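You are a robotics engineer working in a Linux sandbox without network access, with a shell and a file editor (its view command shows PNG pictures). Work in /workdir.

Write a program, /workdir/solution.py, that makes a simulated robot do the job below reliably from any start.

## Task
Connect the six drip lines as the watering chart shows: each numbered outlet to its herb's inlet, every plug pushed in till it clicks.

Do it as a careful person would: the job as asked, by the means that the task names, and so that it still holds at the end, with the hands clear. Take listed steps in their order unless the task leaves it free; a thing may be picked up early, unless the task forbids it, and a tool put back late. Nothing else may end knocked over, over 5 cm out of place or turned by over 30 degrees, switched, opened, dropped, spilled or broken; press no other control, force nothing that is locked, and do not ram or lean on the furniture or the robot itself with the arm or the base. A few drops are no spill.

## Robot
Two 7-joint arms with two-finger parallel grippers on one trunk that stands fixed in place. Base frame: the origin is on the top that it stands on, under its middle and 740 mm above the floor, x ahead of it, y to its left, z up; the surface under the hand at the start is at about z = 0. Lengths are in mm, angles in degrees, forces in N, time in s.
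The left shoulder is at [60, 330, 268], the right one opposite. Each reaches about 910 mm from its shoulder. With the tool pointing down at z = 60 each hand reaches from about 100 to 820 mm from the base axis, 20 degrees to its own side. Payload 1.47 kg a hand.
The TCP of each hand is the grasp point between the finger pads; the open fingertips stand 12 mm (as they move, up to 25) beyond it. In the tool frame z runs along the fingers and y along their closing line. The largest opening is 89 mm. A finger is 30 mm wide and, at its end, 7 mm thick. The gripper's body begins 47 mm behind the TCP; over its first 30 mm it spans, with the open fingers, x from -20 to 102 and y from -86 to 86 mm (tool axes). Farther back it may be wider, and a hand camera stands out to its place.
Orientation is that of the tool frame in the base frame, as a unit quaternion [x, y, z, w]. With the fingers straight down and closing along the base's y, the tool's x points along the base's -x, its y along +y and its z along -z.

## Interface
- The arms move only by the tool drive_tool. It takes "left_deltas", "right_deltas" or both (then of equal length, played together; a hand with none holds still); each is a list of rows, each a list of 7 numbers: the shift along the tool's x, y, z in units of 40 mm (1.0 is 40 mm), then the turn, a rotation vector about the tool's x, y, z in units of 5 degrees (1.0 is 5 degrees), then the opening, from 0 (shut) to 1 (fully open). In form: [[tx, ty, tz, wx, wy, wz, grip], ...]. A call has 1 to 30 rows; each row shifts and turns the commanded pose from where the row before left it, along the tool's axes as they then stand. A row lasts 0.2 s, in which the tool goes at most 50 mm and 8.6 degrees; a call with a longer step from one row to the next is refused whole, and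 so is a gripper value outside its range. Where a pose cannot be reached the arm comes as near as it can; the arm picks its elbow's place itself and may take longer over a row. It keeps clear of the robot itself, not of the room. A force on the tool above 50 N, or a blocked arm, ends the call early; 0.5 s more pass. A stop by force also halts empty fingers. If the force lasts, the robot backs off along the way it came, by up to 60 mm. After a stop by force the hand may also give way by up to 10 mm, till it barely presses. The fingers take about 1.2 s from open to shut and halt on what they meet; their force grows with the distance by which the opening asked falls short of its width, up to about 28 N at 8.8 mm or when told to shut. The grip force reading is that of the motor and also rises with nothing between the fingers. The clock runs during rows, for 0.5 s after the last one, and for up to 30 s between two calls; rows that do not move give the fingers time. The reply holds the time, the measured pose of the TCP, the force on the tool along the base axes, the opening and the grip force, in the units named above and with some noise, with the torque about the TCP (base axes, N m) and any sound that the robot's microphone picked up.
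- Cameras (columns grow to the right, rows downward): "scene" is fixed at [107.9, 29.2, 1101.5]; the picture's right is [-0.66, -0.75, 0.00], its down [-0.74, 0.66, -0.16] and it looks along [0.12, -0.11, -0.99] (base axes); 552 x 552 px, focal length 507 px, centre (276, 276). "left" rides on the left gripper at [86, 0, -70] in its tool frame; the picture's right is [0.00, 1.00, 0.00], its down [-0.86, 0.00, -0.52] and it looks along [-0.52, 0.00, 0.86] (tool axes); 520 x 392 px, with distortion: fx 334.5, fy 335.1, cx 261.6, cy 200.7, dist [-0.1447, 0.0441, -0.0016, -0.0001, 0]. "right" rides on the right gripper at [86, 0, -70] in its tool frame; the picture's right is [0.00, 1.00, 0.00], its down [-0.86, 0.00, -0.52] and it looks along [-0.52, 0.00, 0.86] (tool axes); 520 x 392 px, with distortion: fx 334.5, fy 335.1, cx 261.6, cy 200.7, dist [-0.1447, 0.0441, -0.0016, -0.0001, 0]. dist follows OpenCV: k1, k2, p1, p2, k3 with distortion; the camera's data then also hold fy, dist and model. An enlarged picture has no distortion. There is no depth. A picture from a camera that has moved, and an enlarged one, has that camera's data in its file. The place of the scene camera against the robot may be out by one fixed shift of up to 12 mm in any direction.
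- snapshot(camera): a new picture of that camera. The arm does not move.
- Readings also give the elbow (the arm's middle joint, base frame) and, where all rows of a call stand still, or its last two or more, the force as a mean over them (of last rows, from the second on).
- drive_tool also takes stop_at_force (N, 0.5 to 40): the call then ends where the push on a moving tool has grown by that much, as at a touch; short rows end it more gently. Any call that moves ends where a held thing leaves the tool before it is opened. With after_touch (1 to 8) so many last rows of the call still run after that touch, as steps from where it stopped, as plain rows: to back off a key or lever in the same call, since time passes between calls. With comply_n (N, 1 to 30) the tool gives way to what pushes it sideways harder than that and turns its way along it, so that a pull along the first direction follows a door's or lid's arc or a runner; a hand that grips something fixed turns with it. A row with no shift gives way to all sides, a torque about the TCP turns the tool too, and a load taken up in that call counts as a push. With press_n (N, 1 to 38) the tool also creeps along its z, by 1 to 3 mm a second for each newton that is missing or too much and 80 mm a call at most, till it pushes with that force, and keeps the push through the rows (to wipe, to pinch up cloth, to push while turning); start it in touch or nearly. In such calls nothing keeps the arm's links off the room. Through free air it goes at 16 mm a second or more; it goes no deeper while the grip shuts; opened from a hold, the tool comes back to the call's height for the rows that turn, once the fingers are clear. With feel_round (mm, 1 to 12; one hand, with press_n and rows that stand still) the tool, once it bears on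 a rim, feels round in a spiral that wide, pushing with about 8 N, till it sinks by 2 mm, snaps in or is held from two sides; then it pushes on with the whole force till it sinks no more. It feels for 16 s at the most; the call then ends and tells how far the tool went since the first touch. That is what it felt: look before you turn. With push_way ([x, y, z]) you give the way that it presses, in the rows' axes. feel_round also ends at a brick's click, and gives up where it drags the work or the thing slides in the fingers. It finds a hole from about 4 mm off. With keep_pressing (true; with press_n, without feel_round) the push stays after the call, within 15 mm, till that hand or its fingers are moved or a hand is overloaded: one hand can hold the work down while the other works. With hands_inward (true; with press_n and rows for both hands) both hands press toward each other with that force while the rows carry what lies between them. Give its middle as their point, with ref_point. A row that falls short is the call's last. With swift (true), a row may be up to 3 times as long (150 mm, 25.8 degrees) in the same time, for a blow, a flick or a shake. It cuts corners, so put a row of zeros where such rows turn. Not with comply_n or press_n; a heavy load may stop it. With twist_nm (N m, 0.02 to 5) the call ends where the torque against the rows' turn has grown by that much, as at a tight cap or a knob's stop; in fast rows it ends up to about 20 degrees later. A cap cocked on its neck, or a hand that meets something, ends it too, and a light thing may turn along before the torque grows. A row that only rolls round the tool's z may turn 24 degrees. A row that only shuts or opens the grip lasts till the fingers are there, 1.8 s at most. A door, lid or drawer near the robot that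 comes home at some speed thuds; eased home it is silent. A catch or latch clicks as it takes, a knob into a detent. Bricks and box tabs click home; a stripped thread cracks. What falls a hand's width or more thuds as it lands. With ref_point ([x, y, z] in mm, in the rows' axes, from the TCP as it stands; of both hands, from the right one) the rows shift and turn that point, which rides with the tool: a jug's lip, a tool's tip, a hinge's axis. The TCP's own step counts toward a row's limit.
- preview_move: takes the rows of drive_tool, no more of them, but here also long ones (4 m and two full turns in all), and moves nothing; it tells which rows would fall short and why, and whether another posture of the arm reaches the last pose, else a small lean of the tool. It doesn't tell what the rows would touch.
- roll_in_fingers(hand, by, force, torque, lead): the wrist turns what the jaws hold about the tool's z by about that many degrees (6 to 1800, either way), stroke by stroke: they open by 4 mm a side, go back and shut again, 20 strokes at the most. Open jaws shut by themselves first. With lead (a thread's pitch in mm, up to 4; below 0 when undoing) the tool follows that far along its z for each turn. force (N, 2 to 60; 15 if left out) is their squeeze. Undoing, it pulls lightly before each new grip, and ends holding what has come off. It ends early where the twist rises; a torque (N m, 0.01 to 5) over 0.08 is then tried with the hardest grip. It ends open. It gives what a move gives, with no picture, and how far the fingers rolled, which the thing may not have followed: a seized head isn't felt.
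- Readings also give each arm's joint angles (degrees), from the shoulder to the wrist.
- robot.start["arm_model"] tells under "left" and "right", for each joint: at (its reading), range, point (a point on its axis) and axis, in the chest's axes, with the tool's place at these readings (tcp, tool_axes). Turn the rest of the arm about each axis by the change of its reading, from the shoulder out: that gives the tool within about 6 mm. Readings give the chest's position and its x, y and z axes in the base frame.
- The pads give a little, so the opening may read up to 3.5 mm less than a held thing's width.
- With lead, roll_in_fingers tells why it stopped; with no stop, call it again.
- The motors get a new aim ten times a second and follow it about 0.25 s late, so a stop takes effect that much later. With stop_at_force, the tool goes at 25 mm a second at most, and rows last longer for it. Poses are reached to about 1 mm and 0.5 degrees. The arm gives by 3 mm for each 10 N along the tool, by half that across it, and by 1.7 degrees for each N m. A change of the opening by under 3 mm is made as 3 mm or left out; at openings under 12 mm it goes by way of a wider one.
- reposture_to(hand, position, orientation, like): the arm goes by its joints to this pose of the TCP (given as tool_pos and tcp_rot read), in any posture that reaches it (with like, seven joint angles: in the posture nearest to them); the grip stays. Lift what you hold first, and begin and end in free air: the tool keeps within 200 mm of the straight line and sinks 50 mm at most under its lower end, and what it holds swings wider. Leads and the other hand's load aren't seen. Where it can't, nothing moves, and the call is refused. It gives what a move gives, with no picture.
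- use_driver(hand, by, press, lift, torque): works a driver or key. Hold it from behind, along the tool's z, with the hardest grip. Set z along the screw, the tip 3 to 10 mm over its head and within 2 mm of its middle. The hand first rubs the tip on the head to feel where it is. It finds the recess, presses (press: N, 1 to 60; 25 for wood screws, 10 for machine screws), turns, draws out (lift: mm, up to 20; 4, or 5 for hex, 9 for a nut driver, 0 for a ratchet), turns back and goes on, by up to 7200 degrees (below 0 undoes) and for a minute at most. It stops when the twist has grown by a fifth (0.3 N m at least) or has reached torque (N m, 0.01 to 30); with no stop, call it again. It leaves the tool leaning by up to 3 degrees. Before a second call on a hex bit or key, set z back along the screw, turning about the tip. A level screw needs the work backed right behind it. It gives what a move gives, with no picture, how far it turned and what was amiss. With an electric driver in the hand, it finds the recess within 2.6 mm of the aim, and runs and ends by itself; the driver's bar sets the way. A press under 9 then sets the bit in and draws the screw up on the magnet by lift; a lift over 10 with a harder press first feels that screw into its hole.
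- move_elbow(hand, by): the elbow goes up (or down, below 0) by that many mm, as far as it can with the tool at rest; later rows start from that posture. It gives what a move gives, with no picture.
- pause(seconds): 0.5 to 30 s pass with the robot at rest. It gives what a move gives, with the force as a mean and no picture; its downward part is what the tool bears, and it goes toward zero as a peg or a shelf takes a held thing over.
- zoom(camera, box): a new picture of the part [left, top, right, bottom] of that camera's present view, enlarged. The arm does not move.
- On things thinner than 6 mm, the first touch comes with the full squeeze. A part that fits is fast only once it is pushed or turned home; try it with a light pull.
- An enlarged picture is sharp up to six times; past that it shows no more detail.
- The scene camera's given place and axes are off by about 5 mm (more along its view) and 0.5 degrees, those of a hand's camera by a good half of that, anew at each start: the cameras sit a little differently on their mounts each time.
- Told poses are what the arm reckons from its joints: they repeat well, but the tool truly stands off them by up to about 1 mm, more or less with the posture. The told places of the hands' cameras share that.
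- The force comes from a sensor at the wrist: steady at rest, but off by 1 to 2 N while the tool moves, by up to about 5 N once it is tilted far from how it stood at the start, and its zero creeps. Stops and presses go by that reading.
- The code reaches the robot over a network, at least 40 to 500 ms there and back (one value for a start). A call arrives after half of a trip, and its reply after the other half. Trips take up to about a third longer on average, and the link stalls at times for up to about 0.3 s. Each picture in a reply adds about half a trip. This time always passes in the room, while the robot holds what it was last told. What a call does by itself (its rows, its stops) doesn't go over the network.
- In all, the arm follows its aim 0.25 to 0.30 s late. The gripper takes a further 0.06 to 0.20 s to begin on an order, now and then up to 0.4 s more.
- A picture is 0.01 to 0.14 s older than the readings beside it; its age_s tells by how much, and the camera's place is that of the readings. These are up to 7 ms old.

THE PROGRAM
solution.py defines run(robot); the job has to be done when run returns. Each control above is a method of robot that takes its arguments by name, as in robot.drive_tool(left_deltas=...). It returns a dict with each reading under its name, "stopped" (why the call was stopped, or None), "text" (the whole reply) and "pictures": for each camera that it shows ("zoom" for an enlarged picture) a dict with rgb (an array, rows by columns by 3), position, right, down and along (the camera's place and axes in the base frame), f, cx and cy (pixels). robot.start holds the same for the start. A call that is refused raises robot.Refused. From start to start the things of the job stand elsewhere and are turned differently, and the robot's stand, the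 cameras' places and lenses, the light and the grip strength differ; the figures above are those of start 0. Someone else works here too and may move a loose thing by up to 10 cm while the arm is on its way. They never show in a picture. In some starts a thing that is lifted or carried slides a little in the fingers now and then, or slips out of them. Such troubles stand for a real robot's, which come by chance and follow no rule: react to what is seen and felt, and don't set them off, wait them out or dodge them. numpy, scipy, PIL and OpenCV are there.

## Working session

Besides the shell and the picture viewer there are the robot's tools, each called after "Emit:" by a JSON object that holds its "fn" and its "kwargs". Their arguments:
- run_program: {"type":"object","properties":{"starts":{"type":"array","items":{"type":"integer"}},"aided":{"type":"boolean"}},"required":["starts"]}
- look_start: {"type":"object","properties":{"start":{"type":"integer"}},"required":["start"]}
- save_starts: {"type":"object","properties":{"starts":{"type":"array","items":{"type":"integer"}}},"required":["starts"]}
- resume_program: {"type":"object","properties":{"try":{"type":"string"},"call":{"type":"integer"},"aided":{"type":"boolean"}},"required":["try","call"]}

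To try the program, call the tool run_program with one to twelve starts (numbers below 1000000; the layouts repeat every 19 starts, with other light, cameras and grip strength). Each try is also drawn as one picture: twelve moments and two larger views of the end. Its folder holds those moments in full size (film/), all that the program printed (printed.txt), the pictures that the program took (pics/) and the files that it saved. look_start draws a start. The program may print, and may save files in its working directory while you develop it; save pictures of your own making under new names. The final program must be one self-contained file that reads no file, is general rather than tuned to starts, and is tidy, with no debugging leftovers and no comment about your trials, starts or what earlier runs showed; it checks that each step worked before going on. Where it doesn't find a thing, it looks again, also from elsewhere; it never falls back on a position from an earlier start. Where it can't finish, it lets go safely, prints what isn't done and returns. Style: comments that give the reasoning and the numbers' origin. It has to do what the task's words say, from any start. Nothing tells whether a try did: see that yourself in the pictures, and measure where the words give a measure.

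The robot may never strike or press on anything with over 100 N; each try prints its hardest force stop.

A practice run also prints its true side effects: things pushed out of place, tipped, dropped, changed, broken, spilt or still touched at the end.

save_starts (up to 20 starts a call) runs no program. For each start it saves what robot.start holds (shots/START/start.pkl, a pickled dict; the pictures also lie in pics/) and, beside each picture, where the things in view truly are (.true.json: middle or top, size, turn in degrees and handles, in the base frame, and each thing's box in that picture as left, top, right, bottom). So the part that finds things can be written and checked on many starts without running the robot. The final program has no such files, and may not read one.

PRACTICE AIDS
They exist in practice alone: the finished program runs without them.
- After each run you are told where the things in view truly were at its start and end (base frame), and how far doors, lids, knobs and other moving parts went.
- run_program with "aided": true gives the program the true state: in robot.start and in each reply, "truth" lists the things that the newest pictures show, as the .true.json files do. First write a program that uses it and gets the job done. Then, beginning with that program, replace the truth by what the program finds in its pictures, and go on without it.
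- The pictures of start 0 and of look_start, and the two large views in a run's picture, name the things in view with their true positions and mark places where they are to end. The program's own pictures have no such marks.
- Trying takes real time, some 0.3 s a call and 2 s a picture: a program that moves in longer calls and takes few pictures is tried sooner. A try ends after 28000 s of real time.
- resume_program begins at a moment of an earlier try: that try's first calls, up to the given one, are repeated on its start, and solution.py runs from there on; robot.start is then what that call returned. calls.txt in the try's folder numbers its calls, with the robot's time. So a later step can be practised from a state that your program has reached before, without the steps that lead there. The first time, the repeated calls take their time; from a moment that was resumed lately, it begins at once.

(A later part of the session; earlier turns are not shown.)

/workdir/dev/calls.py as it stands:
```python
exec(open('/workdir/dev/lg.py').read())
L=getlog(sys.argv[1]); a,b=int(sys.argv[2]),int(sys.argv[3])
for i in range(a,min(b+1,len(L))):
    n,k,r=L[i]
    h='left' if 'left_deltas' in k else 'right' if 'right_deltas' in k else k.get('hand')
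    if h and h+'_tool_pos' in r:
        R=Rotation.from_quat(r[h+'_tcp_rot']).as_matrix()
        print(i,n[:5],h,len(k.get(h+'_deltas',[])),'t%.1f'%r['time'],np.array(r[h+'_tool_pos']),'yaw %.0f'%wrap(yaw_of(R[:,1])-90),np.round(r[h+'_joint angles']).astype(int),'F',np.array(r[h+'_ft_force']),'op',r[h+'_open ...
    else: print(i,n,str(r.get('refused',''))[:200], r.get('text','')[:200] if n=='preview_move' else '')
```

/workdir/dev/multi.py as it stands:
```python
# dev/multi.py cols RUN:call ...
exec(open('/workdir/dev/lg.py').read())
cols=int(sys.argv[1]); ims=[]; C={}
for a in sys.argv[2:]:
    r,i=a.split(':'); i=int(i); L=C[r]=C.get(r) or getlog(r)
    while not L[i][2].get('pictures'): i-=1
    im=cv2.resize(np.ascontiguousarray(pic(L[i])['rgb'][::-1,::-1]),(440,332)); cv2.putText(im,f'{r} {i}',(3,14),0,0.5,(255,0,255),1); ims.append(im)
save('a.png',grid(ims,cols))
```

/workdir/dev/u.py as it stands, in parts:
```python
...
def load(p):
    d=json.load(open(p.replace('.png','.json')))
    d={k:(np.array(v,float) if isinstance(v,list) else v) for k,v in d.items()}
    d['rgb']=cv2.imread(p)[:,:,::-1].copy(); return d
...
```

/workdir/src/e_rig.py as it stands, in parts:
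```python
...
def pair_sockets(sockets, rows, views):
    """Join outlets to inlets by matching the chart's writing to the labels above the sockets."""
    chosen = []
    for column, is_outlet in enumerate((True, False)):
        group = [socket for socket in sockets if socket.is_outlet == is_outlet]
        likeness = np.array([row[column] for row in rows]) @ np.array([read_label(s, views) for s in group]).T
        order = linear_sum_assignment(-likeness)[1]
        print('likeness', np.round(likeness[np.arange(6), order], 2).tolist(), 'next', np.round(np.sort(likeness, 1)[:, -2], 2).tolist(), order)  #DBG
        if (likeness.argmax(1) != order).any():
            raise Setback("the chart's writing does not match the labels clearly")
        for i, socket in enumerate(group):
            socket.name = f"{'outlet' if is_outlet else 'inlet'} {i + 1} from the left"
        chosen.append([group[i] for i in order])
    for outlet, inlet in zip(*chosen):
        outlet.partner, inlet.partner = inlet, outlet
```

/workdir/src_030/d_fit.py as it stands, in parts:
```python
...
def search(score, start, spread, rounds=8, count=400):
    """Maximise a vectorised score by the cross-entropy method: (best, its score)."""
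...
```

```bash
cd /workdir && grep -E "Trying|Looking|Stopped|done|All six|Error|heard [^s]|touched|STEP" runs/032_start120/printed.txt | cut -c1-105 | sed 's/ from the left//' | head -42;  awk -F'[][]' '($2>=113 && $2<=150) || ($2>=290 && $2<=326)' runs/032_start120/printed.txt | grep -v -E "down|hop|loose|STEP" | cut -c1-150
```

```text
[31] STEP t=53 connect white [359. 370.   9.] ('outlet 2', 'left', False) 0 7.0
[68] STEP t=115 connect orange [ 339. -313.    9.] ('outlet 5', 'right', False) 0 7.0
[114] STEP t=188 connect white [268.  49.   9.] ('inlet 4', 'left', False) 0 7.0
[119] Trying again: the white plug does not show clearly.
[128] STEP t=214 connect white [267.  27.   9.] ('inlet 4', 'right', False) 0 7.0
[150] Trying again: the white plug sits badly in the fingers.
[157] STEP t=270 connect green [308. 374.   9.] ('outlet 4', 'left', False) 0 7.0
[192] STEP t=332 connect yellow [ 253. -319.    9.] ('outlet 3', 'right', True) 0 7.0
[241] STEP t=419 shift yellow [292. 351.   9.] ('inlet 1', 'left', True) 0 7.0
[275] STEP t=478 connect blue [238. 401.   9.] ('outlet 6', 'left', True) 0 7.0
[325] Trying again: the blue plug did not stay in outlet 6.
[338] STEP t=583 shift blue [407. -53.   9.] ('outlet 6', 'right', False) 90 12
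[347] Trying again: the fingers missed the blue plug.
[367] STEP t=641 pull blue [400. -58.   9.] ('outlet 6', None, False) 0 7.0
[367] Trying again: the fingers fit nowhere round the blue line.
[375] STEP t=653 shift blue [400. -58.   9.] ('outlet 6', 'right', False) 100 12
[385] Trying again: the fingers missed the blue plug.
[394] STEP t=688 shift blue [400. -65.   9.] ('outlet 6', 'right', False) 90 12
[415] STEP t=731 connect blue [ 363. -106.    9.] ('outlet 6', 'right', False) 0 7.0
[450] STEP t=783 shift red [ 205. -302.    9.] ('outlet 1', 'right', False) -90 25
[471] STEP t=821 connect red [ 246. -254.    9.] ('outlet 1', 'right', False) 0 7.0
[509] STEP t=892 connect orange [322. 315.   9.] ('inlet 3', 'left', False) 0 7.0
[545] STEP t=944 pull white [ 418. -225.    9.] ('inlet 4', None, False) 0 7.0
[545] Trying again: the fingers fit nowhere round the white line.
[551] STEP t=951 pull white [ 418. -225.    9.] ('inlet 4', None, False) 0 7.0
[551] Trying again: the fingers fit nowhere round the white line.
[559] STEP t=963 connect blue [ 225. -305.    9.] ('inlet 5', 'right', True) 0 7.0
[616] STEP t=1058 connect red [210. 366.   9.] ('inlet 2', 'left', True) 0 7.0
[679] STEP t=1152 pull white [ 418. -225.    9.] ('inlet 4', None, False) 0 7.0
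[679] Trying again: the fingers fit nowhere round the white line.
[685] STEP t=1158 pull white [ 418. -225.    9.] ('inlet 4', None, False) 0 7.0
[685] Trying again: the fingers fit nowhere round the white line.
[693] STEP t=1169 connect yellow [202. 457.   9.] ('inlet 1', 'left', True) 0 7.0
[727] Trying again: the fingers find no room at the yellow plug.
[742] STEP t=1238 connect green [ 289. -238.    9.] ('inlet 6', 'right', False) 0 7.0
[777] STEP t=1292 shift yellow [204. 457.   9.] ('inlet 1', 'left', True) 0 7.0
[811] Trying again: the fingers find no room at the yellow plug.
[826] STEP t=1360 shift yellow [204. 457.   9.] ('inlet 1', 'left', True) -90 12
[861] STEP t=1420 connect yellow [270. 458.   9.] ('inlet 1', 'left', False) 0 7.0
[880] Trying again: the yellow plug has slipped out of the fingers.
[889] STEP t=1461 shift yellow [277. 457.   9.] ('inlet 1', 'left', False) 0 7.0
[918] STEP t=1506 connect yellow [292. 492.   9.] ('inlet 1', 'left', False) 0 7.0
[116] close [256.1  33.4   7.7] yaw -155.3 pitch -6.6 roll -28.9 clarity 3.05 
[119] pick [258.   33.7  11.4] yaw -157.3 pitch -11.3 roll -29.0 clarity 1.93 lean 0 [ -1.9  -1.5  53.9 149.9  15.   33.5  63.8] 
[119] Trying again: the white plug does not show clearly.
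[130] close [260.9  33.9  15.9] yaw -152.2 pitch -7.0 roll 27.7 clarity 3.13 
[133] pick [261.1  34.3  17.2] yaw -152.0 pitch -11.7 roll 25.1 clarity 2.15 lean 0 [-57.2 -26.4 114.1 129.6  36.   51.7   4.5] 
[137] shut 15.5 [-0.4  0.2  0.2] 34.1 None
[141] ring [-12.3   0.1   6.4] clarity 0.52 [ -12.8   -1.3   42.2  153.    -7.    22.2 -144.5]
[141] in hand [-7.8 -0.5  0.4] tip [-8.1 -1.1 -3. ] yaw -1.4 pitch -7.7 roll -14.3 clarity 2.08 opening 15.5 
[143] ring [15.8  0.5 -5.1] clarity 0.20 [-48.6   1.6  71.4 154.9 -84.3  10.  -76.6]
[143] in hand [-2.7 -0.7 -0.6] tip [-2.6 -1.6 -1.6] yaw -2.2 pitch -2.5 roll -15.0 clarity 2.24 opening 15.5 
[145] ring [ 8.6  1.6 -1.4] clarity 0.21 [-48.    2.6  70.6 154.  -95.1  11.1 -69.1]
[145] in hand [3.7 0.3 0.7] tip [ 3.6 -0.1  1.4] yaw -1.1 pitch 1.6 roll -14.8 clarity 2.21 opening 15.5 
[148] laid [-0.5  0.8  2.2] 15.5
[150] Trying again: the white plug sits badly in the fingers.
[292] shut 16.0 [0.3 1.1 6.2] 28.8 None
[296] ring [-5.6  0.2  3.8] clarity 1.49 [ 41.7  43.1  17.3  84.2 158.4 -51.9  67. ]
[296] in hand [0.7 0.6 0.2] tip [0.7 1.  0.1] yaw 1.0 pitch -0.2 roll 0.1 clarity 2.19 opening 16.0 true [-1.7 -0.7 -0.2] tilt 88
[298] entered 4.8 [ 4.8 -0.3 -0.7] [-0.4  0.5 -0.4] False
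[298]    push 4.8 [-0.1 -0.1 -0.2] [-0.4  0.3  0.2] [ 4.8 -0.3 -0.7]
[299]    push 6.1 [-2.4 -0.1  0.2] [0.2 0.3 0.2] [ 6.1 -0.6 -0.7]
[300]    push 6.2 [-6.4  1.   1.3] [-0.2  0.1 -0.1] [ 6.2 -0.6 -0.6]
[301]    push 6.1 [-10.4   1.4   0.9] [ 0.   0.3 -0. ] [ 6.1 -0.8 -0.9]
[301] corrected 2.6
[302] clicked False depth 8.7 [ 8.7 -0.8 -2.4] [-5.1 -0.4 -1.5]
[305] ring [ 0.6 -0.4 -0.1] clarity 1.38 [ 42.2  41.2  17.9  86.8 157.6 -51.   67.7]
[305] in hand [-0.7 -0.2  0.7] tip [-0.7 -0.8  1. ] yaw -1.3 pitch 0.7 roll 2.7 clarity 1.94 opening 16.0 true [-3.9  0.1  0.9] tilt 89
[307] entered 4.9 [ 4.9 -0.7  0.4] [-0.1  0.4 -0.4] False
[307]    push 4.9 [ 0.   0.1 -0.1] [-0.2 -0.  -0.1] [ 4.9 -0.7  0.4]
[308]    push 7.0 [-0.2  0.1  0.2] [ 0.2 -0.2 -0.1] [7.  0.  0.4]
[309]    push 8.3 [-4.   0.8  0.6] [0.  0.3 0.1] [ 8.3 -0.4 -0.1]
[310]    push 8.2 [-7.7  1.9  1.4] [-0.1  0.7  0.2] [ 8.2 -0.5 -0.3]
[311]    push 8.0 [-11.1   1.7   0.4] [ 0. -0.  0.] [ 8.  -0.9 -0.2]
[312]    push 8.0 [-14.5   2.4   1.5] [-0.1  0.2  0. ] [ 8.  -0.8 -0.3]
[313]    push 8.0 [-19.1   2.5   2.2] [-0.1  0.5  0.2] [ 8.  -1.  -0.4]
[314]    push 8.0 [-23.1   2.4   1.5] [0.3 0.7 0.3] [ 8.  -1.1 -0.5]
[315]    push 8.1 [-24.9   2.4   1.6] [-0.4  0.1 -0.3] [ 8.1 -0.9 -0.4]
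[316]    push 12.4 [-23.8  -0.4   3.6] [ 0.5 -0.   0.4] [12.4 -3.3  2. ]
[317]    push 13.1 [-25.9  -1.3   3.1] [0.  0.3 0. ] [13.1 -3.2  1.8]
[318]    push 16.0 [-25.   -0.8   4. ] [-0.  -0.  -0.2] [16.  -3.   3.6]
[319]    push 19.0 [-25.8  -0.2   5. ] [-0.1 -0.3  0.2] [19.  -3.3  4.7]
[320]    push 24.1 [-18.8 -10.8  -2.8] [ 0.5 -0.5 -0. ] [24.1 -6.5  6.5]
[322] clicked False depth 23.8 [23.8 -3.8  6.6] [-5.8 -2.6  0.6]
[325] Trying again: the blue plug did not stay in outlet 6 from the left.
[325] settle left False [ 37.4  42.4  23.6  76.6 154.  -61.   67.9] [233.1 171.8 451.9]
```

```bash
cd /workdir && r=032_start120; python3 dev/multi.py 4 $r:119 $r:133 $r:141 $r:145 $r:296 $r:305 $r:325 $r:976; cat dev/plans.py dev/inhand.py | head -50
```

```text
# dev/plans.py RUN cols [scale] [from to]: the overview plans of a run, upright
import pickle,sys,glob,cv2,numpy as np
P=pickle.load(open(glob.glob(f'/workdir/runs/{sys.argv[1]}')[0]+'/plans.pkl','rb')); cols=int(sys.argv[2]); S=float(sys.argv[3]) if len(sys.argv)>3 else .5
a,b=map(int,sys.argv[4:6]) if len(sys.argv)>4 else (0,9999)
ims=[]
for i,side,c,j in P:
    if a<=i<=b:
        im=np.ascontiguousarray(np.transpose(cv2.imdecode(j,1),(1,0,2))[::-1,::-1,::-1][:380,:620]); im=cv2.resize(im,None,fx=S,fy=S,interpolation=cv2.INTER_AREA)
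        cv2.putText(im,f'{i}',(3,im.shape[0]-5),0,0.5,(255,0,255),1); ims.append(im)
while len(ims)%cols: ims.append(ims[0]*0)
cv2.imwrite('/workdir/pics/a.png',np.vstack([np.hstack(ims[i:i+cols]) for i in range(0,len(ims),cols)]))
exec(open('/workdir/dev/lg.py').read())
import re
def cases(pat):
    for d in sorted(glob.glob('/workdir/runs/'+pat)):
        L=getlog(d.split('/')[-1])
        for l in open(d+'/printed.txt'):
            if 'STEP' in l: col=l.split()[4]
            if 'in hand' in l:
                i=int(l[1:l.index(']')]); h=L[i][1]['camera']; s=state_before(L,i)
                p=np.array(s[h+'_tool_pos']); R=Rotation.from_quat(s[h+'_tcp_rot']).as_matrix()
                m=[np.array(re.findall(r'-?\d+\.\d*',x.split('mount')[1]),float) for x in open(d+'/printed.txt') if 'mount' in x][h=='left']
                v=View(pic(L[i]),R@m)
                local = (GRIP_BACK * heading(0) - GRIP_UP * UP) @ attitude(0, TILT)
                yield d.split('/')[-1],i,v,Plug(col,p+R@local,R@(heading(0)@attitude(0,TILT))),s[h+'_opening']
```

View /workdir/pics/a.png

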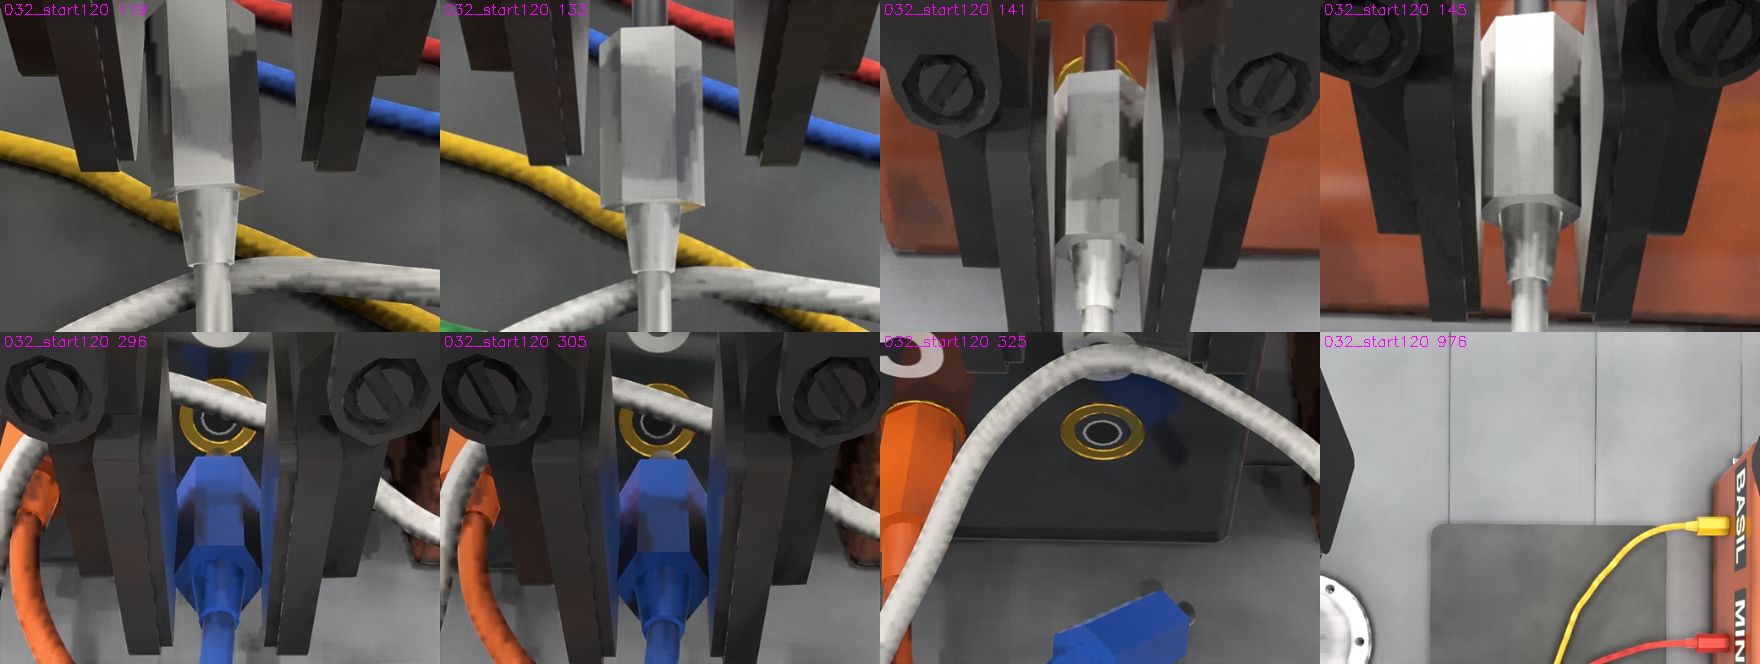

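```bash
cd /workdir && cat > dev/both.py <<'EOF'
# dev/both.py cols RUN:call ... : both sides' plans as of that call
import pickle,sys,glob,cv2,numpy as np
ims=[]
for a in sys.argv[2:]:
    r,c=a.split(':'); P=pickle.load(open(f'/workdir/runs/{r}/plans.pkl','rb'))
    h=[]
    for s in (1,-1):
        i,_,_,j=[p for p in P if p[1]==s and p[0]<=int(c)][-1]
        im=np.transpose(cv2.imdecode(j,1),(1,0,2))[::-1,::-1,::-1][:330,:620]; h.append(im[:,80:590] if s>0 else im[:,30:540])
    im=cv2.resize(np.hstack(h),None,fx=.66,fy=.66,interpolation=cv2.INTER_AREA); cv2.putText(im,a,(3,im.shape[0]-5),0,0.5,(255,0,255),1); ims.append(im)
cols=int(sys.argv[1])
while len(ims)%cols: ims.append(ims[0]*0)
cv2.imwrite('/workdir/pics/a.png',np.vstack([np.hstack(ims[i:i+cols]) for i in range(0,len(ims),cols)]))
EOF
a=032_start120; b=032_start128; python3 dev/both.py 2 $a:31 $b:32 $a:68 $b:70 $a:114 $b:104 $a:157 $b:173
```

```text
(no output)
```

View /workdir/pics/a.png

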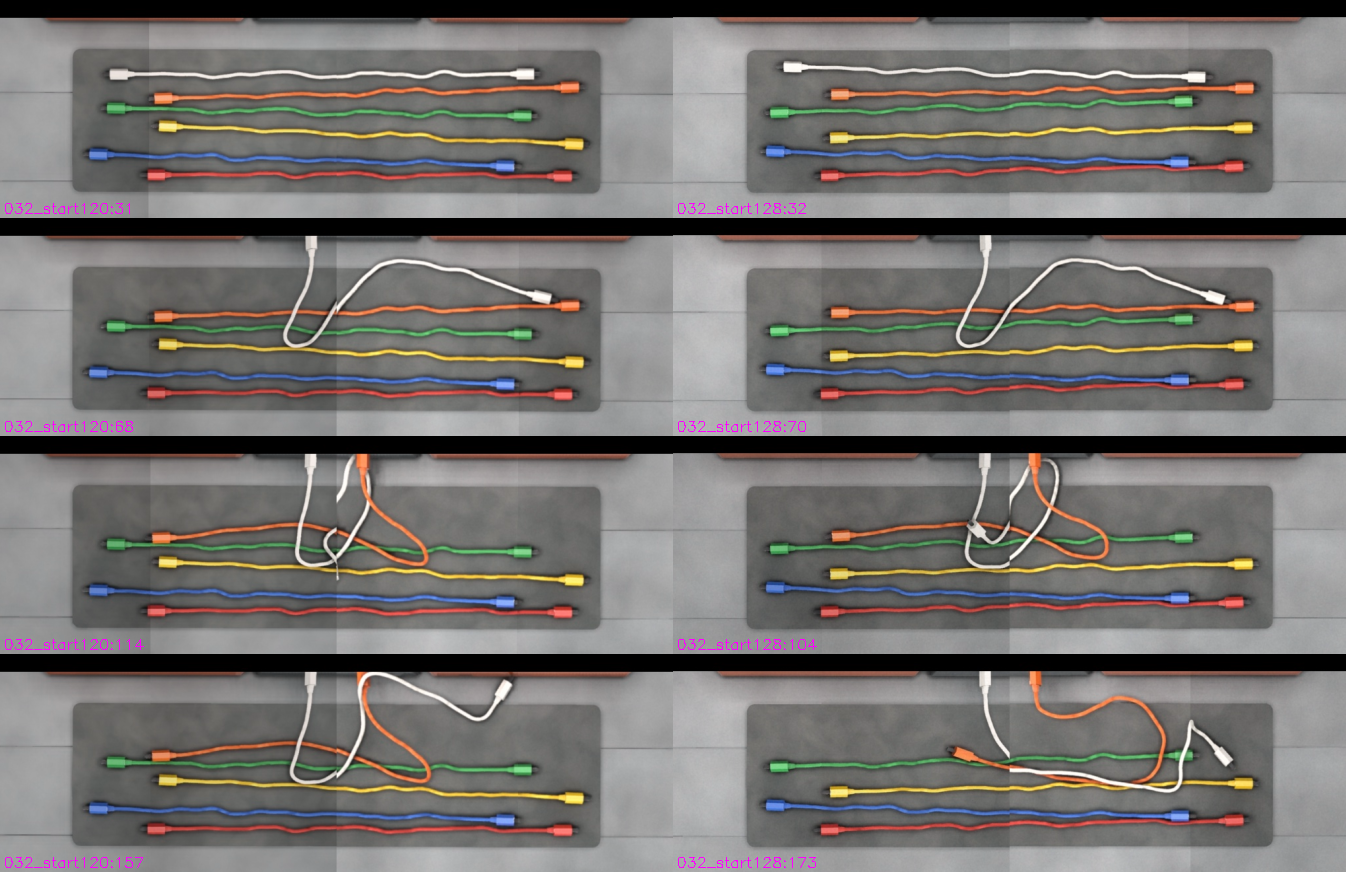

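```bash
cd /workdir && sed -n 1,170p src/f_plug.py
```

```text
# ------------------------------------------------------------ plugs and lines

@dataclass(eq=False)
class Plug:
    colour: str
    centre: np.ndarray
    axis: np.ndarray               # toward the nose
    roll: float = 0.0              # 0 with a flat side down
    clarity: float = 0.0           # how well the pictures bear this pose out

    @property
    def yaw(self):
        return yaw_of(self.axis)

    @property
    def pitch(self):
        return float(np.degrees(np.arcsin(self.axis[2])))

    @property
    def tip(self):
        return self.centre + (BODY_HALF + NOSE) * self.axis

    def is_near(self, other, within):
        return self.colour == other.colour and np.linalg.norm(self.centre - other.centre) < within

    def carried(self, before, after):
        """This plug after the tool that holds it went from one pose to another."""
        turn = after[1] @ before[1].T
        return replace(self, centre=after[0] + turn @ (self.centre - before[0]), axis=turn @ self.axis)


def disc(radius):
    return cv2.getStructuringElement(cv2.MORPH_ELLIPSE, (2 * radius + 1, 2 * radius + 1))


def balanced(rgb):
    """The picture without its colour cast, taking the mat, table and fingers as grey."""
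    pixels = rgb.reshape(-1, 3)
    top = pixels.max(1)
    grey = pixels[(pixels.min(1) > 0.7 * top) & (top > 30) & (top < 245)]
    return rgb / np.median(grey / grey.mean(1, keepdims=True), 0) if len(grey) else rgb


class Plan:
    """Pictures from one place, redrawn as seen from above in squares of 1 mm, with a mask for each colour.

    The boxes, from x = front on, are left out: the planters have nearly the orange line's colour.
    White is sought a little farther, since that line lies next to them and may get pushed up to them.
    """

    def __init__(self, views, low, high, z, front):
        self.view, self.z = views[0], z
        self.corner = np.round(low[:2])
        x, y = np.meshgrid(np.arange(self.corner[0], high[0]), np.arange(self.corner[1], high[1]))
        self.points = np.stack([x, y, np.full_like(x, z)], -1)
        seen = np.array([view.sees(self.points) for view in views])
        beyond = x - self.view.onto(front * heading(0), z)[0]
        self.seen = seen.any(0) & (beyond < 6)
        rgb = balanced(np.choose(seen.argmax(0)[..., None],
                                 [sample(blur(view.rgb, 0.6), view.project(self.points)) for view in views]))
        self.rgb = rgb  #DBG
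        hue, purity, light = cv2.split(cv2.cvtColor(rgb, cv2.COLOR_RGB2HSV))
        nearest = np.argmin([np.abs(wrap(hue - h)) for h in HUES.values()], 0)
        chroma = purity * light
        vivid = (purity > 0.2) & (chroma > np.maximum(28, 0.4 * cv2.dilate(chroma, np.ones((5, 5))))) & (beyond < 0)
        masks = {}
        for i, colour in enumerate(HUES):
            mask = vivid & (nearest == i)
            # A glint bleaches a plug's top face: light gaps belong to a colour where it is thicker than a line.
            closed = cv2.morphologyEx(np.uint8(mask), cv2.MORPH_CLOSE, np.ones((9, 9)))
            thick = cv2.morphologyEx(closed, cv2.MORPH_OPEN, disc(5)) > 0
            masks[colour] = mask | (thick & ~vivid & (light > blur(light, 3)))
        self.masks = {colour: np.float32(mask & self.seen) for colour, mask in masks.items()}
        # White is what is narrow and clearly lighter than the ground around it. This mask is
        # graded, or a strip of light table would break up into pieces that look like plugs.
        pale = np.uint8(np.clip(rgb.min(2), 0, 255))
        ground = np.maximum(cv2.morphologyEx(blur(pale, 1.5), cv2.MORPH_OPEN, np.ones((25, 25))),
                            cv2.medianBlur(pale, 51))
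        whiteness = np.interp((pale - ground) / np.maximum(255 - ground, 40), [0.18, 0.45], [0, 1])
        self.masks["white"] = np.float32(whiteness * (self.seen & (purity < 0.2) & ~np.any(list(masks.values()), 0)))
        self.taken = np.max(list(self.masks.values()), 0).round()

    def others(self, colour):
        return self.taken - self.masks[colour].round()

    def at(self, image, points):
        return sample(image, points[..., :2] - self.corner)

    def share(self, mask, centres, axes, along, aside):
        """How much of a grid of points, laid out about each centre and axis, lies in the mask."""
        a, b = (np.ravel(v)[:, None] for v in np.meshgrid(along, aside))
        axes = np.reshape(axes, (-1, 1, 3))
        return self.at(mask, np.reshape(centres, (-1, 1, 3)) + a * axes + b * np.cross(UP, axes)).mean(1)

    def plugs(self, colour):
        """Thick pieces of one colour that end on one side and go on thinly on the other."""
        # Where another line parts this colour it may be hiding it, which counts for a good half.
        closed = cv2.morphologyEx(self.masks[colour], cv2.MORPH_CLOSE, disc(8))
        mask = np.maximum(self.masks[colour], 0.6 * closed * cv2.dilate(self.others(colour), disc(2)))
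        thick = cv2.distanceTransform(np.uint8(mask.round()), cv2.DIST_L2, 3)
        spots = self.points[(thick > 5) & (thick < 13) & (thick > cv2.dilate(thick, np.ones((5, 5))) - 1)]
        if not len(spots):
            return []
        ways = np.array([heading(yaw) for yaw in range(0, 360, 8)])
        centres, axes = np.repeat(spots, len(ways), 0), np.tile(ways, (len(spots), 1))
        soft = blur(mask, 1.0)

        def share(along, aside):
            return self.share(soft, centres, axes, along, aside)

        fit = (share([-11, -6, 0, 6, 11], [-5.5, 0, 5.5]) + 0.5 * share([-17, -21, -25], [0]) - 0.5
               - 0.6 * share([17, 21, 25], [-3, 0, 3]) - 0.4 * share([-17, -21, -25], [-7.5, 7.5])
               - 0.4 * share([-9, 0, 9], [-12, 12]))
        found = []
        while fit.max() > 0.5:
            best = fit.argmax()
            found.append(Plug(colour, centres[best], axes[best], clarity=float(fit[best])))
            fit[np.linalg.norm(centres - centres[best], axis=1) < 24] = 0
        return found

    def obstacle(self, soles, plug, plugs):
        """How tall the thing is that the fingers' soles would land on beside one of the plugs; 0 if there is none."""
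        heights = 2 * LINE_RADIUS * (self.at(self.taken, soles) > 0.7)
        for other in plugs:
            along, aside, _ = ((soles - other.centre) @ about_z(other.yaw)).T
            body = (np.abs(along + 2) < BODY_HALF + 5) & (np.abs(aside) < BODY_RADIUS + 4)
            # The dark nose is in no mask.
            nose = (np.abs(along - BODY_HALF - NOSE / 2) < NOSE / 2) & (np.abs(aside) < 2.5)
            heights[nose | body & (self.at(self.masks[other.colour], soles) > 0.7)] = 14 * (other is not plug)
        return np.percentile(heights * (MAT + heights > soles[:, 2]), 97)

    def cover(self, plug, length):
        """How far back from its tip, within that length, a plug is crossed by other lines; 0 if it is not."""
        back = np.arange(1, length)
        return back[self.at(self.others(plug.colour), plug.tip - back[:, None] * plug.axis) > 0.5].max(initial=0)

    def follow(self, colour, start, farthest, gap=10):
        """How far along its line from start each square of a colour is, over gaps where other lines cross it.

        Infinite off the line and beyond farthest.
        """
        own = self.masks[colour].round()
        line = cv2.dilate(own, disc(gap // 2))
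        reached = line * (np.linalg.norm(self.points[..., :2] - start[:2], axis=-1) < 6)
        distance = np.zeros_like(own)
        for _ in range(0, farthest, 3):
            distance += 3 * (reached == 0)
            reached = line * cv2.dilate(reached, disc(3))
        return np.where(own * reached > 0, distance, np.inf)

    def end_of(self, distance):
        """The last point of a line as it was followed."""
        found = np.isfinite(distance)
        return self.points.reshape(-1, 3)[np.where(found, distance, -1).argmax()]

    def burden(self, plug, plugs):
        """The one of the plugs whose loose end lies across this plug's line, and would be scooped up with it."""
        bare = self.follow(plug.colour, plug.centre, 210, gap=2)
        if not ((bare > 200) & np.isfinite(bare)).any():
            crossing = np.linalg.norm(self.points - self.end_of(bare), axis=-1) < 8
            for other in plugs:
                if other.colour != plug.colour and self.follow(other.colour, other.centre, 180)[crossing].min() < 180:
                    return other
        return None

    def holds_on_line(self, plug, start, farthest):
        """Where the fingers fit round a plug's line, not far along it from start: (place, way to start), best first."""
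        own, distance = self.masks[plug.colour].round(), self.follow(plug.colour, start, farthest + 20)
        # Spread a little to the sides, so that it can be read next to the line too.
        distance = ndimage.minimum_filter(np.minimum(distance, farthest + 20), 9)
```

```bash
cd /workdir && for s in 120 128; do grep -A6 -E "STEP.*orange" runs/032_start$s/printed.txt | head -7 | cut -c1-110; done; python3 dev/calls.py 032_start128 78 86 | cut -c1-120; python3 dev/multi.py 3 032_start120:71 032_start128:73 032_start128:85; grep -l "burden white on orange" runs/0[23]*/printed.txt | tr '\n' ' '
```

```text
[68] STEP t=115 connect orange [ 339. -313.    9.] ('outlet 5 from the left', 'right', False) 0 7.0
[70] close [ 340.  -312.2    9.6] yaw -88.7 pitch -0.1 roll 0.1 clarity 3.31 true [-0.   1.2 -0.6] tilt 90
[73] pick [ 339.8 -312.7    8.3] yaw -88.6 pitch 0.7 roll -0.2 clarity 3.46 lean 0 [  1.4 -16.6   8.9 165.7  -
[75]    down [ 0.4 -0.1  1.3] [-0.4  0.8  1. ] True
[77] shut 17.2 [-1.3  0.7  6. ] 29.0 None
[81] ring [-2.5  0.1  1. ] clarity 2.34 [  25.6   11.5   18.9  135.7  -18.    29.  -120.2]
[81] in hand [-2.9  0.2  1. ] tip [-2.9  0.3  1.1] yaw 0.3 pitch 0.1 roll 1.4 clarity 2.59 opening 16.4 true [
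[70] STEP t=121 connect orange [ 337. -415.    9.] ('outlet 5 from the left', 'right', False) 0 7.0
[72] close [ 336.8 -414.4   10. ] yaw -88.7 pitch 0.2 roll 0.1 clarity 3.31 true [ 0.2 -0.6 -1. ] tilt 90
[75] pick [ 336.9 -414.7    9.1] yaw -88.7 pitch 0.3 roll 0.2 clarity 3.50 lean 0 [ 39.6 -27.3 -57.3 163.6 -48
[77]    down [-0.2  0.1  0.2] [-0.1 -0.1  1. ] True
[79] shut 16.8 [-1.3 -0.1  6.8] 29.1 None
[83] ring [-1.4  0.4  1.1] clarity 2.25 [  97.7    2.   -63.1  149.9   -5.5   23.3 -140.9]
[83] in hand [1.2 0.2 0.2] tip [1.2 1.1 0.2] yaw 2.1 pitch 0.0 roll -0.7 clarity 2.46 opening 16.4 true [-0.5 
78 drive right 1 t136.7 [ 336.5 -401.3   29. ] yaw -89 [ 44 -15 -64 164 -48  28 -67] F [-2.6  0.   7.5] op 21.2  
79 drive right 1 t138.2 [ 337.1 -401.2   29.1] yaw -89 [ 44 -15 -64 164 -48  28 -66] F [-1.3 -0.1  6.8] op 16.8  
80 drive right 5 t139.9 [ 336.3 -401.1   80.7] yaw -89 [ 37 -32 -53 163 -48  46 -66] F [-0.1  0.3 -0.5] op 16.4  
81 drive right 15 t152.0 [ 345.5 -114.8   81.6] yaw 0 [  90  -14  -54  155  -31   31 -118] F [-0.1 -0.4  0. ] op 16.4  
82 drive right 4 t153.6 [ 388.9 -114.5   61.8] yaw 0 [  98    2  -63  150   -6   23 -141] F [-0.1 -0.3  0.4] op 16.4  
83 zoom  
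84 drive right 1 t154.9 [ 393.3 -113.7   62.8] yaw -2 [  97    3  -62  149   -3   24 -141] F [-1.1  0.2  0.7] op 16.4  
85 drive right 7 t157.0 [ 404.3 -113.2   62.2] yaw -1 [  94    6  -60  147    3   25 -146] F [-5.4 -0.7  1.8] op 16.4  
86 drive right 2 t158.1 [ 406.1 -113.3   61.8] yaw -2 [  94    6  -60  147    4   24 -147] F [-3.2  0.7 -2. ] op 16.4  
runs/026_start13/printed.txt runs/026_start15/printed.txt runs/030_start114/printed.txt runs/032_start127/printed.txt runs/032_start128/printed.txt 
```

View /workdir/pics/a.png

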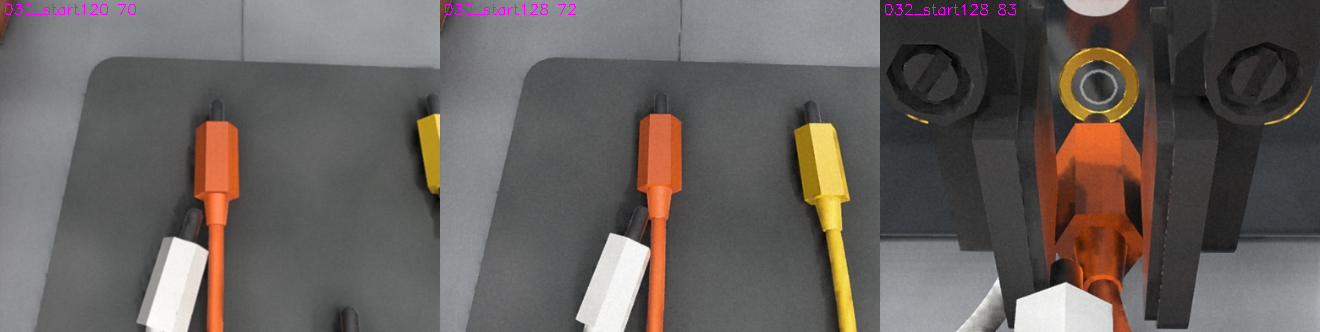

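```bash
cd /workdir && python3 - <<'EOF'
import glob,re,collections
C=collections.Counter()
for f in sorted(glob.glob('runs/02[016]*/printed.txt')+glob.glob('runs/03[02]*/printed.txt')):
    T=open(f).read()
    for blk in re.split(r'(?=\[\d+\] STEP)',T)[1:]:
        h=blk.split('\n')[0]; m=re.search(r'\[(\d+)\] shut (\S+)',blk)
        if not m or h.split()[-2] not in('0','180'): continue
        o=float(m[2]); C[round(o,1)]+=1
        if o>16.15: print(f.split('/')[1],m[1],h.split()[3:5],h.split()[-2],o,re.findall(r'opening (\S+)',blk)[:1],re.findall(r'Trying again: (.{0,40})',blk))
print(sorted(C.items()))
EOF
```

```text
021_start14 75 ['connect', 'orange'] 0 16.8 ['16.0'] []
026_start15 165 ['connect', 'green'] 0 16.5 ['16.0'] []
030_start101 76 ['connect', 'orange'] 0 16.3 ['16.0'] []
032_start120 77 ['connect', 'orange'] 0 17.2 ['16.4'] []
032_start128 79 ['connect', 'orange'] 0 16.8 ['16.4'] []
[(10.9, 1), (13.5, 2), (13.6, 6), (13.7, 12), (13.9, 13), (14.0, 19), (14.1, 8), (14.3, 2), (14.4, 2), (14.5, 5), (14.7, 5), (14.8, 12), (14.9, 2), (15.0, 1), (15.1, 4), (15.2, 11), (15.3, 1), (15.5, 17), (15.6, 45), (15.7, 18), (15.8, 23), (15.9, 81), (16.0, 279), (16.1, 132), (16.3, 1), (16.5, 1), (16.8, 2), (17.2, 1)]
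```

```bash
cd /workdir && python3 dev/calls.py 032_start128 1372 1392 | grep -v zoom | cut -c1-150 | sed -E 's/drive //; s/ t[0-9.]+ / /'; cat > dev/first.py <<'EOF'
import glob,re,collections,numpy as np,sys
np.set_printoptions(precision=2,suppress=True,linewidth=200)
n=lambda s: np.array([float(v) for v in s.split()])
R=[];A=[]
for f in sorted(sum([glob.glob(f'runs/{g}/printed.txt') for g in sys.argv[1:]],[])):
    for blk in re.split(r'(?=\[\d+\] STEP)',open(f).read())[1:]:
        pk=re.findall(r'pick \[(.*?)\] yaw \S+ pitch (\S+)',blk)
        for k,att in enumerate(re.findall(r'(?s)ring .*?clicked \w+',blk)):
            rings=[(n(a),float(c)) for a,c in re.findall(r'ring \[(.*?)\] clarity (\S+)',att)]
            ih=[(n(a),float(p),float(c)) for a,p,c in re.findall(r'in hand \[(.*?)\].* pitch (\S+) .*clarity (\S+)',att)]
            P=[(float(d),n(l),n(t)) for d,l,t in re.findall(r'push (\S+) \[(.*?)\] \[.*?\] \[(.*?)\]',att)]
            ok=att.endswith('True'); A.append((k,ok,rings[-1][1],ih[-1][2],n(pk[-1][0])[2],f.split('/')[1],blk.split()[0],sum(i[0] for i in ih),sum(i[1] for i in ih)))
            q=[p for p in P if -p[1][0]>7]
            if k==0 and q and len(rings)==1 and rings[0][1]>1.4: R.append([rings[0][0][0],ih[0][0][0],ih[0][0][2],q[0][0],q[0][2][2],ok])
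R=np.array(R); g=(R[:,3]>4)&(R[:,3]<11.5)
print(len(R),'mean',R[g].mean(0),'sd',R[g].std(0))
X=np.c_[R[g,:3],np.ones(g.sum())]
for j in (3,4): w=np.linalg.lstsq(X,R[g,j],rcond=None)[0]; print(j,w,(R[g,j]-X@w).std())
for k in range(3): print('try',k,sum(a[0]==k for a in A),sum(a[0]==k and a[1] for a in A))
for a in A:
    if (a[0]==0 and not a[1]) or a[0]==0 and (a[2]<1.4 or a[3]<1.8): print(*a)
print('aloft',[(a[4],int(a[1])) for a in A if a[0]==0 and a[4]>12])
EOF
python3 dev/first.py '026*' '030*' '032*'
```

```text
1372 right 2 [ 416.5 -250.2   57.5] yaw 2 [ 135  -14 -102  154   93  -24  110] F [-3.8 -3.1 -1.1] op 14.1  
1373 right 11 [ 375.8 -249.    58.3] yaw 2 [114 -13 -76 163  89 -26 121] F [ 0.8 -1.5 -1. ] op 14.1  
1374 right 2 [ 373.  -248.3   58.2] yaw 2 [114 -14 -75 163  88 -26 122] F [ 0.8 -1.4 -0.9] op 14.1  
1376 right 1 [ 379.8 -249.6   55.9] yaw 3 [114 -12 -76 168  71 -27 138] F [ 0.5 -1.4 -1. ] op 14.1  
1377 right 6 [ 391.4 -249.5   55.5] yaw 4 [115  -9 -80 167  68 -23 139] F [ 0.5 -1.3 -1. ] op 13.7  
1378 right 2 [ 415.8 -250.3   57.1] yaw 4 [ 167   -3 -133  159   79  -16  128] F [-4.8  2.1 -7.8] op 13.7  
1379 right 1 [ 415.8 -250.3   57. ] yaw 3 [ 166   -3 -133  160   78  -16  129] F [-3.3  0.5 -7.5] op 13.7  
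1380 right 1 [ 415.8 -250.3   57. ] yaw 3 [ 166   -3 -132  160   76  -16  131] F [-2.3  0.  -6.4] op 13.7  
1381 right 1 [ 415.7 -250.2   56.9] yaw 3 [ 166   -3 -132  161   74  -17  133] F [-3.1 -0.2 -3.9] op 13.7  
1382 right 11 [ 374.8 -249.4   58.4] yaw 3 [ 174    8 -138  173   51  -13  162] F [ 0.9 -1.1 -1. ] op 13.7  
1383 right 3 [ 358.6 -248.2   61.7] yaw 3 [ 176   15 -139  178   38  -10  175] F [ 0.9 -1.1 -1. ] op 13.7  
1384 right 2 [ 358.7 -248.1   61.7] yaw 3 [ 176   15 -139  178   38  -10  175] F [ 0.9 -1.1 -1.2] op 13.7  
1385 right 1 [ 358.8 -248.1   61.7] yaw 3 [ 174   15 -137  178   38  -10  176] F [ 1.  -1.1 -1.2] op 21.2  
1386 right 4 [ 358.7 -248.1   61.6] yaw 3 [ 174   15 -137  178   38  -10  176] F [ 1.  -0.9 -1.4] op 21.2  
1387 right 30 [ 358.8 -247.9   63. ] yaw 3 [ 175   15 -138  178   38   -9  176] F [ 1.1 -1.2 -1.2] op 88.8  
1388 right 12 [ 358.7 -246.6   61.7] yaw 5 [ 176   15 -140  178   37   -9  173] F [ 0.9 -1.1 -1.3] op 88.8  
1389 right 13 [ 357.7 -248.9   65.5] yaw 4 [ 176   18 -140  178   38   -6  174] F [ 1.1 -1.1 -1.1] op 88.8  
1390 right 1 [ 357.8 -248.8   65.5] yaw 4 [ 176   18 -140  178   38   -6  174] F [ 1.  -1.3 -1.1] op 88.8  
1391 right 4 [ 356.6 -248.6   68.1] yaw 4 [ 175   19 -138  178   38   -4  174] F [ 1.3 -0.4 -1.3] op 88.8  
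1392 right 30 [ 356.4 -248.7   68.3] yaw 4 [ 175   20 -138  178   38   -4  174] F [ 1.1 -1.4 -1.3] op 88.8  
395 mean [-1.41 -0.22  0.04  8.06 -1.    0.98] sd [1.19 0.95 0.36 1.36 0.43 0.13]
3 [-0.2   0.37 -0.06  7.87] 1.3019975892591307
4 [ 0.09 -0.11  0.07 -0.9 ] 0.40543552273838845
try 0 430 402
try 1 24 10
try 2 11 3
0 False 1.94 2.61 10.6 026_start1 [375] [-3.   0.   0.4] -0.19999999999999996
0 False 2.16 2.81 10.0 026_start14 [161] [ 0.6 -0.4 -0.2] 0.1
0 False 2.31 2.4 9.7 026_start14 [611] [ 0.4 -0.3  0.1] -0.7
0 False 1.9 2.31 19.6 026_start15 [223] [-3.6  0.7 -0.1] -9.3
0 False 1.88 2.07 7.5 026_start18 [550] [0.4 0.1 0.8] 2.8
0 False 1.88 1.87 9.7 026_start2 [222] [0.8 0.  0. ] -4.5
0 False 2.1 1.96 8.5 026_start7 [187] [ 0.9  0.6 -0.2] -0.1
0 False 2.23 2.28 7.4 030_start101 [614] [ 0.2  0.3 -0.5] 0.5
0 False 2.43 2.12 9.0 030_start103 [324] [-0.9 -0.3 -1.2] 1.9
0 False 2.16 2.09 8.7 030_start107 [272] [1.4 0.9 0. ] -4.1
0 False 2.14 2.6 8.9 030_start112 [32] [ 2.1 -0.6 -0.1] -3.1
0 False 2.22 1.81 10.4 030_start113 [513] [-1.1  0.6  0.2] 0.1
0 False 2.07 2.41 9.1 030_start126 [32] [-0.7  0.8  0.2] 3.0
0 False 2.28 2.04 9.0 032_start103 [68] [-0.8  0.4  0.1] 0.8
0 False 1.95 2.18 10.2 032_start116 [560] [ 1.  -0.3  0.4] 2.5
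0 False 1.83 2.13 7.0 032_start119 [518] [-1.1 -0.5  2.8] 10.1
0 True 2.04 1.79 9.8 032_start119 [654] [-0.5  0.1 -0.4] -0.1
0 False 2.25 2.59 8.3 032_start120 [68] [-3.3  0.9  1.8] -0.1
0 False 1.49 2.19 8.0 032_start120 [275] [0.7 0.6 0.2] -0.2
0 False 2.45 2.24 9.2 032_start122 [281] [-0.7  0.3 -0.3] 0.2
0 False 2.29 1.94 9.6 032_start122 [582] [-0.8  0.1  0.2] -4.1
0 False 2.26 2.67 8.7 032_start123 [143] [-0.8  0.2  0. ] 0.3
0 False 2.35 2.32 9.5 032_start123 [283] [-1.3  0.6  0.3] -0.7
0 False 2.02 2.5 10.2 032_start123 [395] [-1.7 -0.2  0.3] -0.5
0 False 1.61 2.11 6.9 032_start123 [643] [0.1 0.  3.4] -7.0
0 True 2.12 1.79 8.7 032_start127 [145] [-1.8 -0.7  0.2] -0.3
0 False 2.0 2.38 23.7 032_start128 [104] [-5.  -0.4  0.2] 3.4
0 False 0.25 1.7 10.1 032_start128 [246] [10.8 -0.5  1.5] -33.1
0 False 1.26 2.42 16.8 032_start128 [701] [ 5.  -1.4  0.8] 9.8
0 False 1.9 2.34 5.9 032_start128 [1295] [ 4.  -0.6  0.1] -8.2
aloft [(np.float64(13.1), 1), (np.float64(19.6), 0), (np.float64(19.5), 1), (np.float64(12.8), 1), (np.float64(13.7), 1), (np.float64(23.7), 0), (np.float64(16.8), 0)]
```

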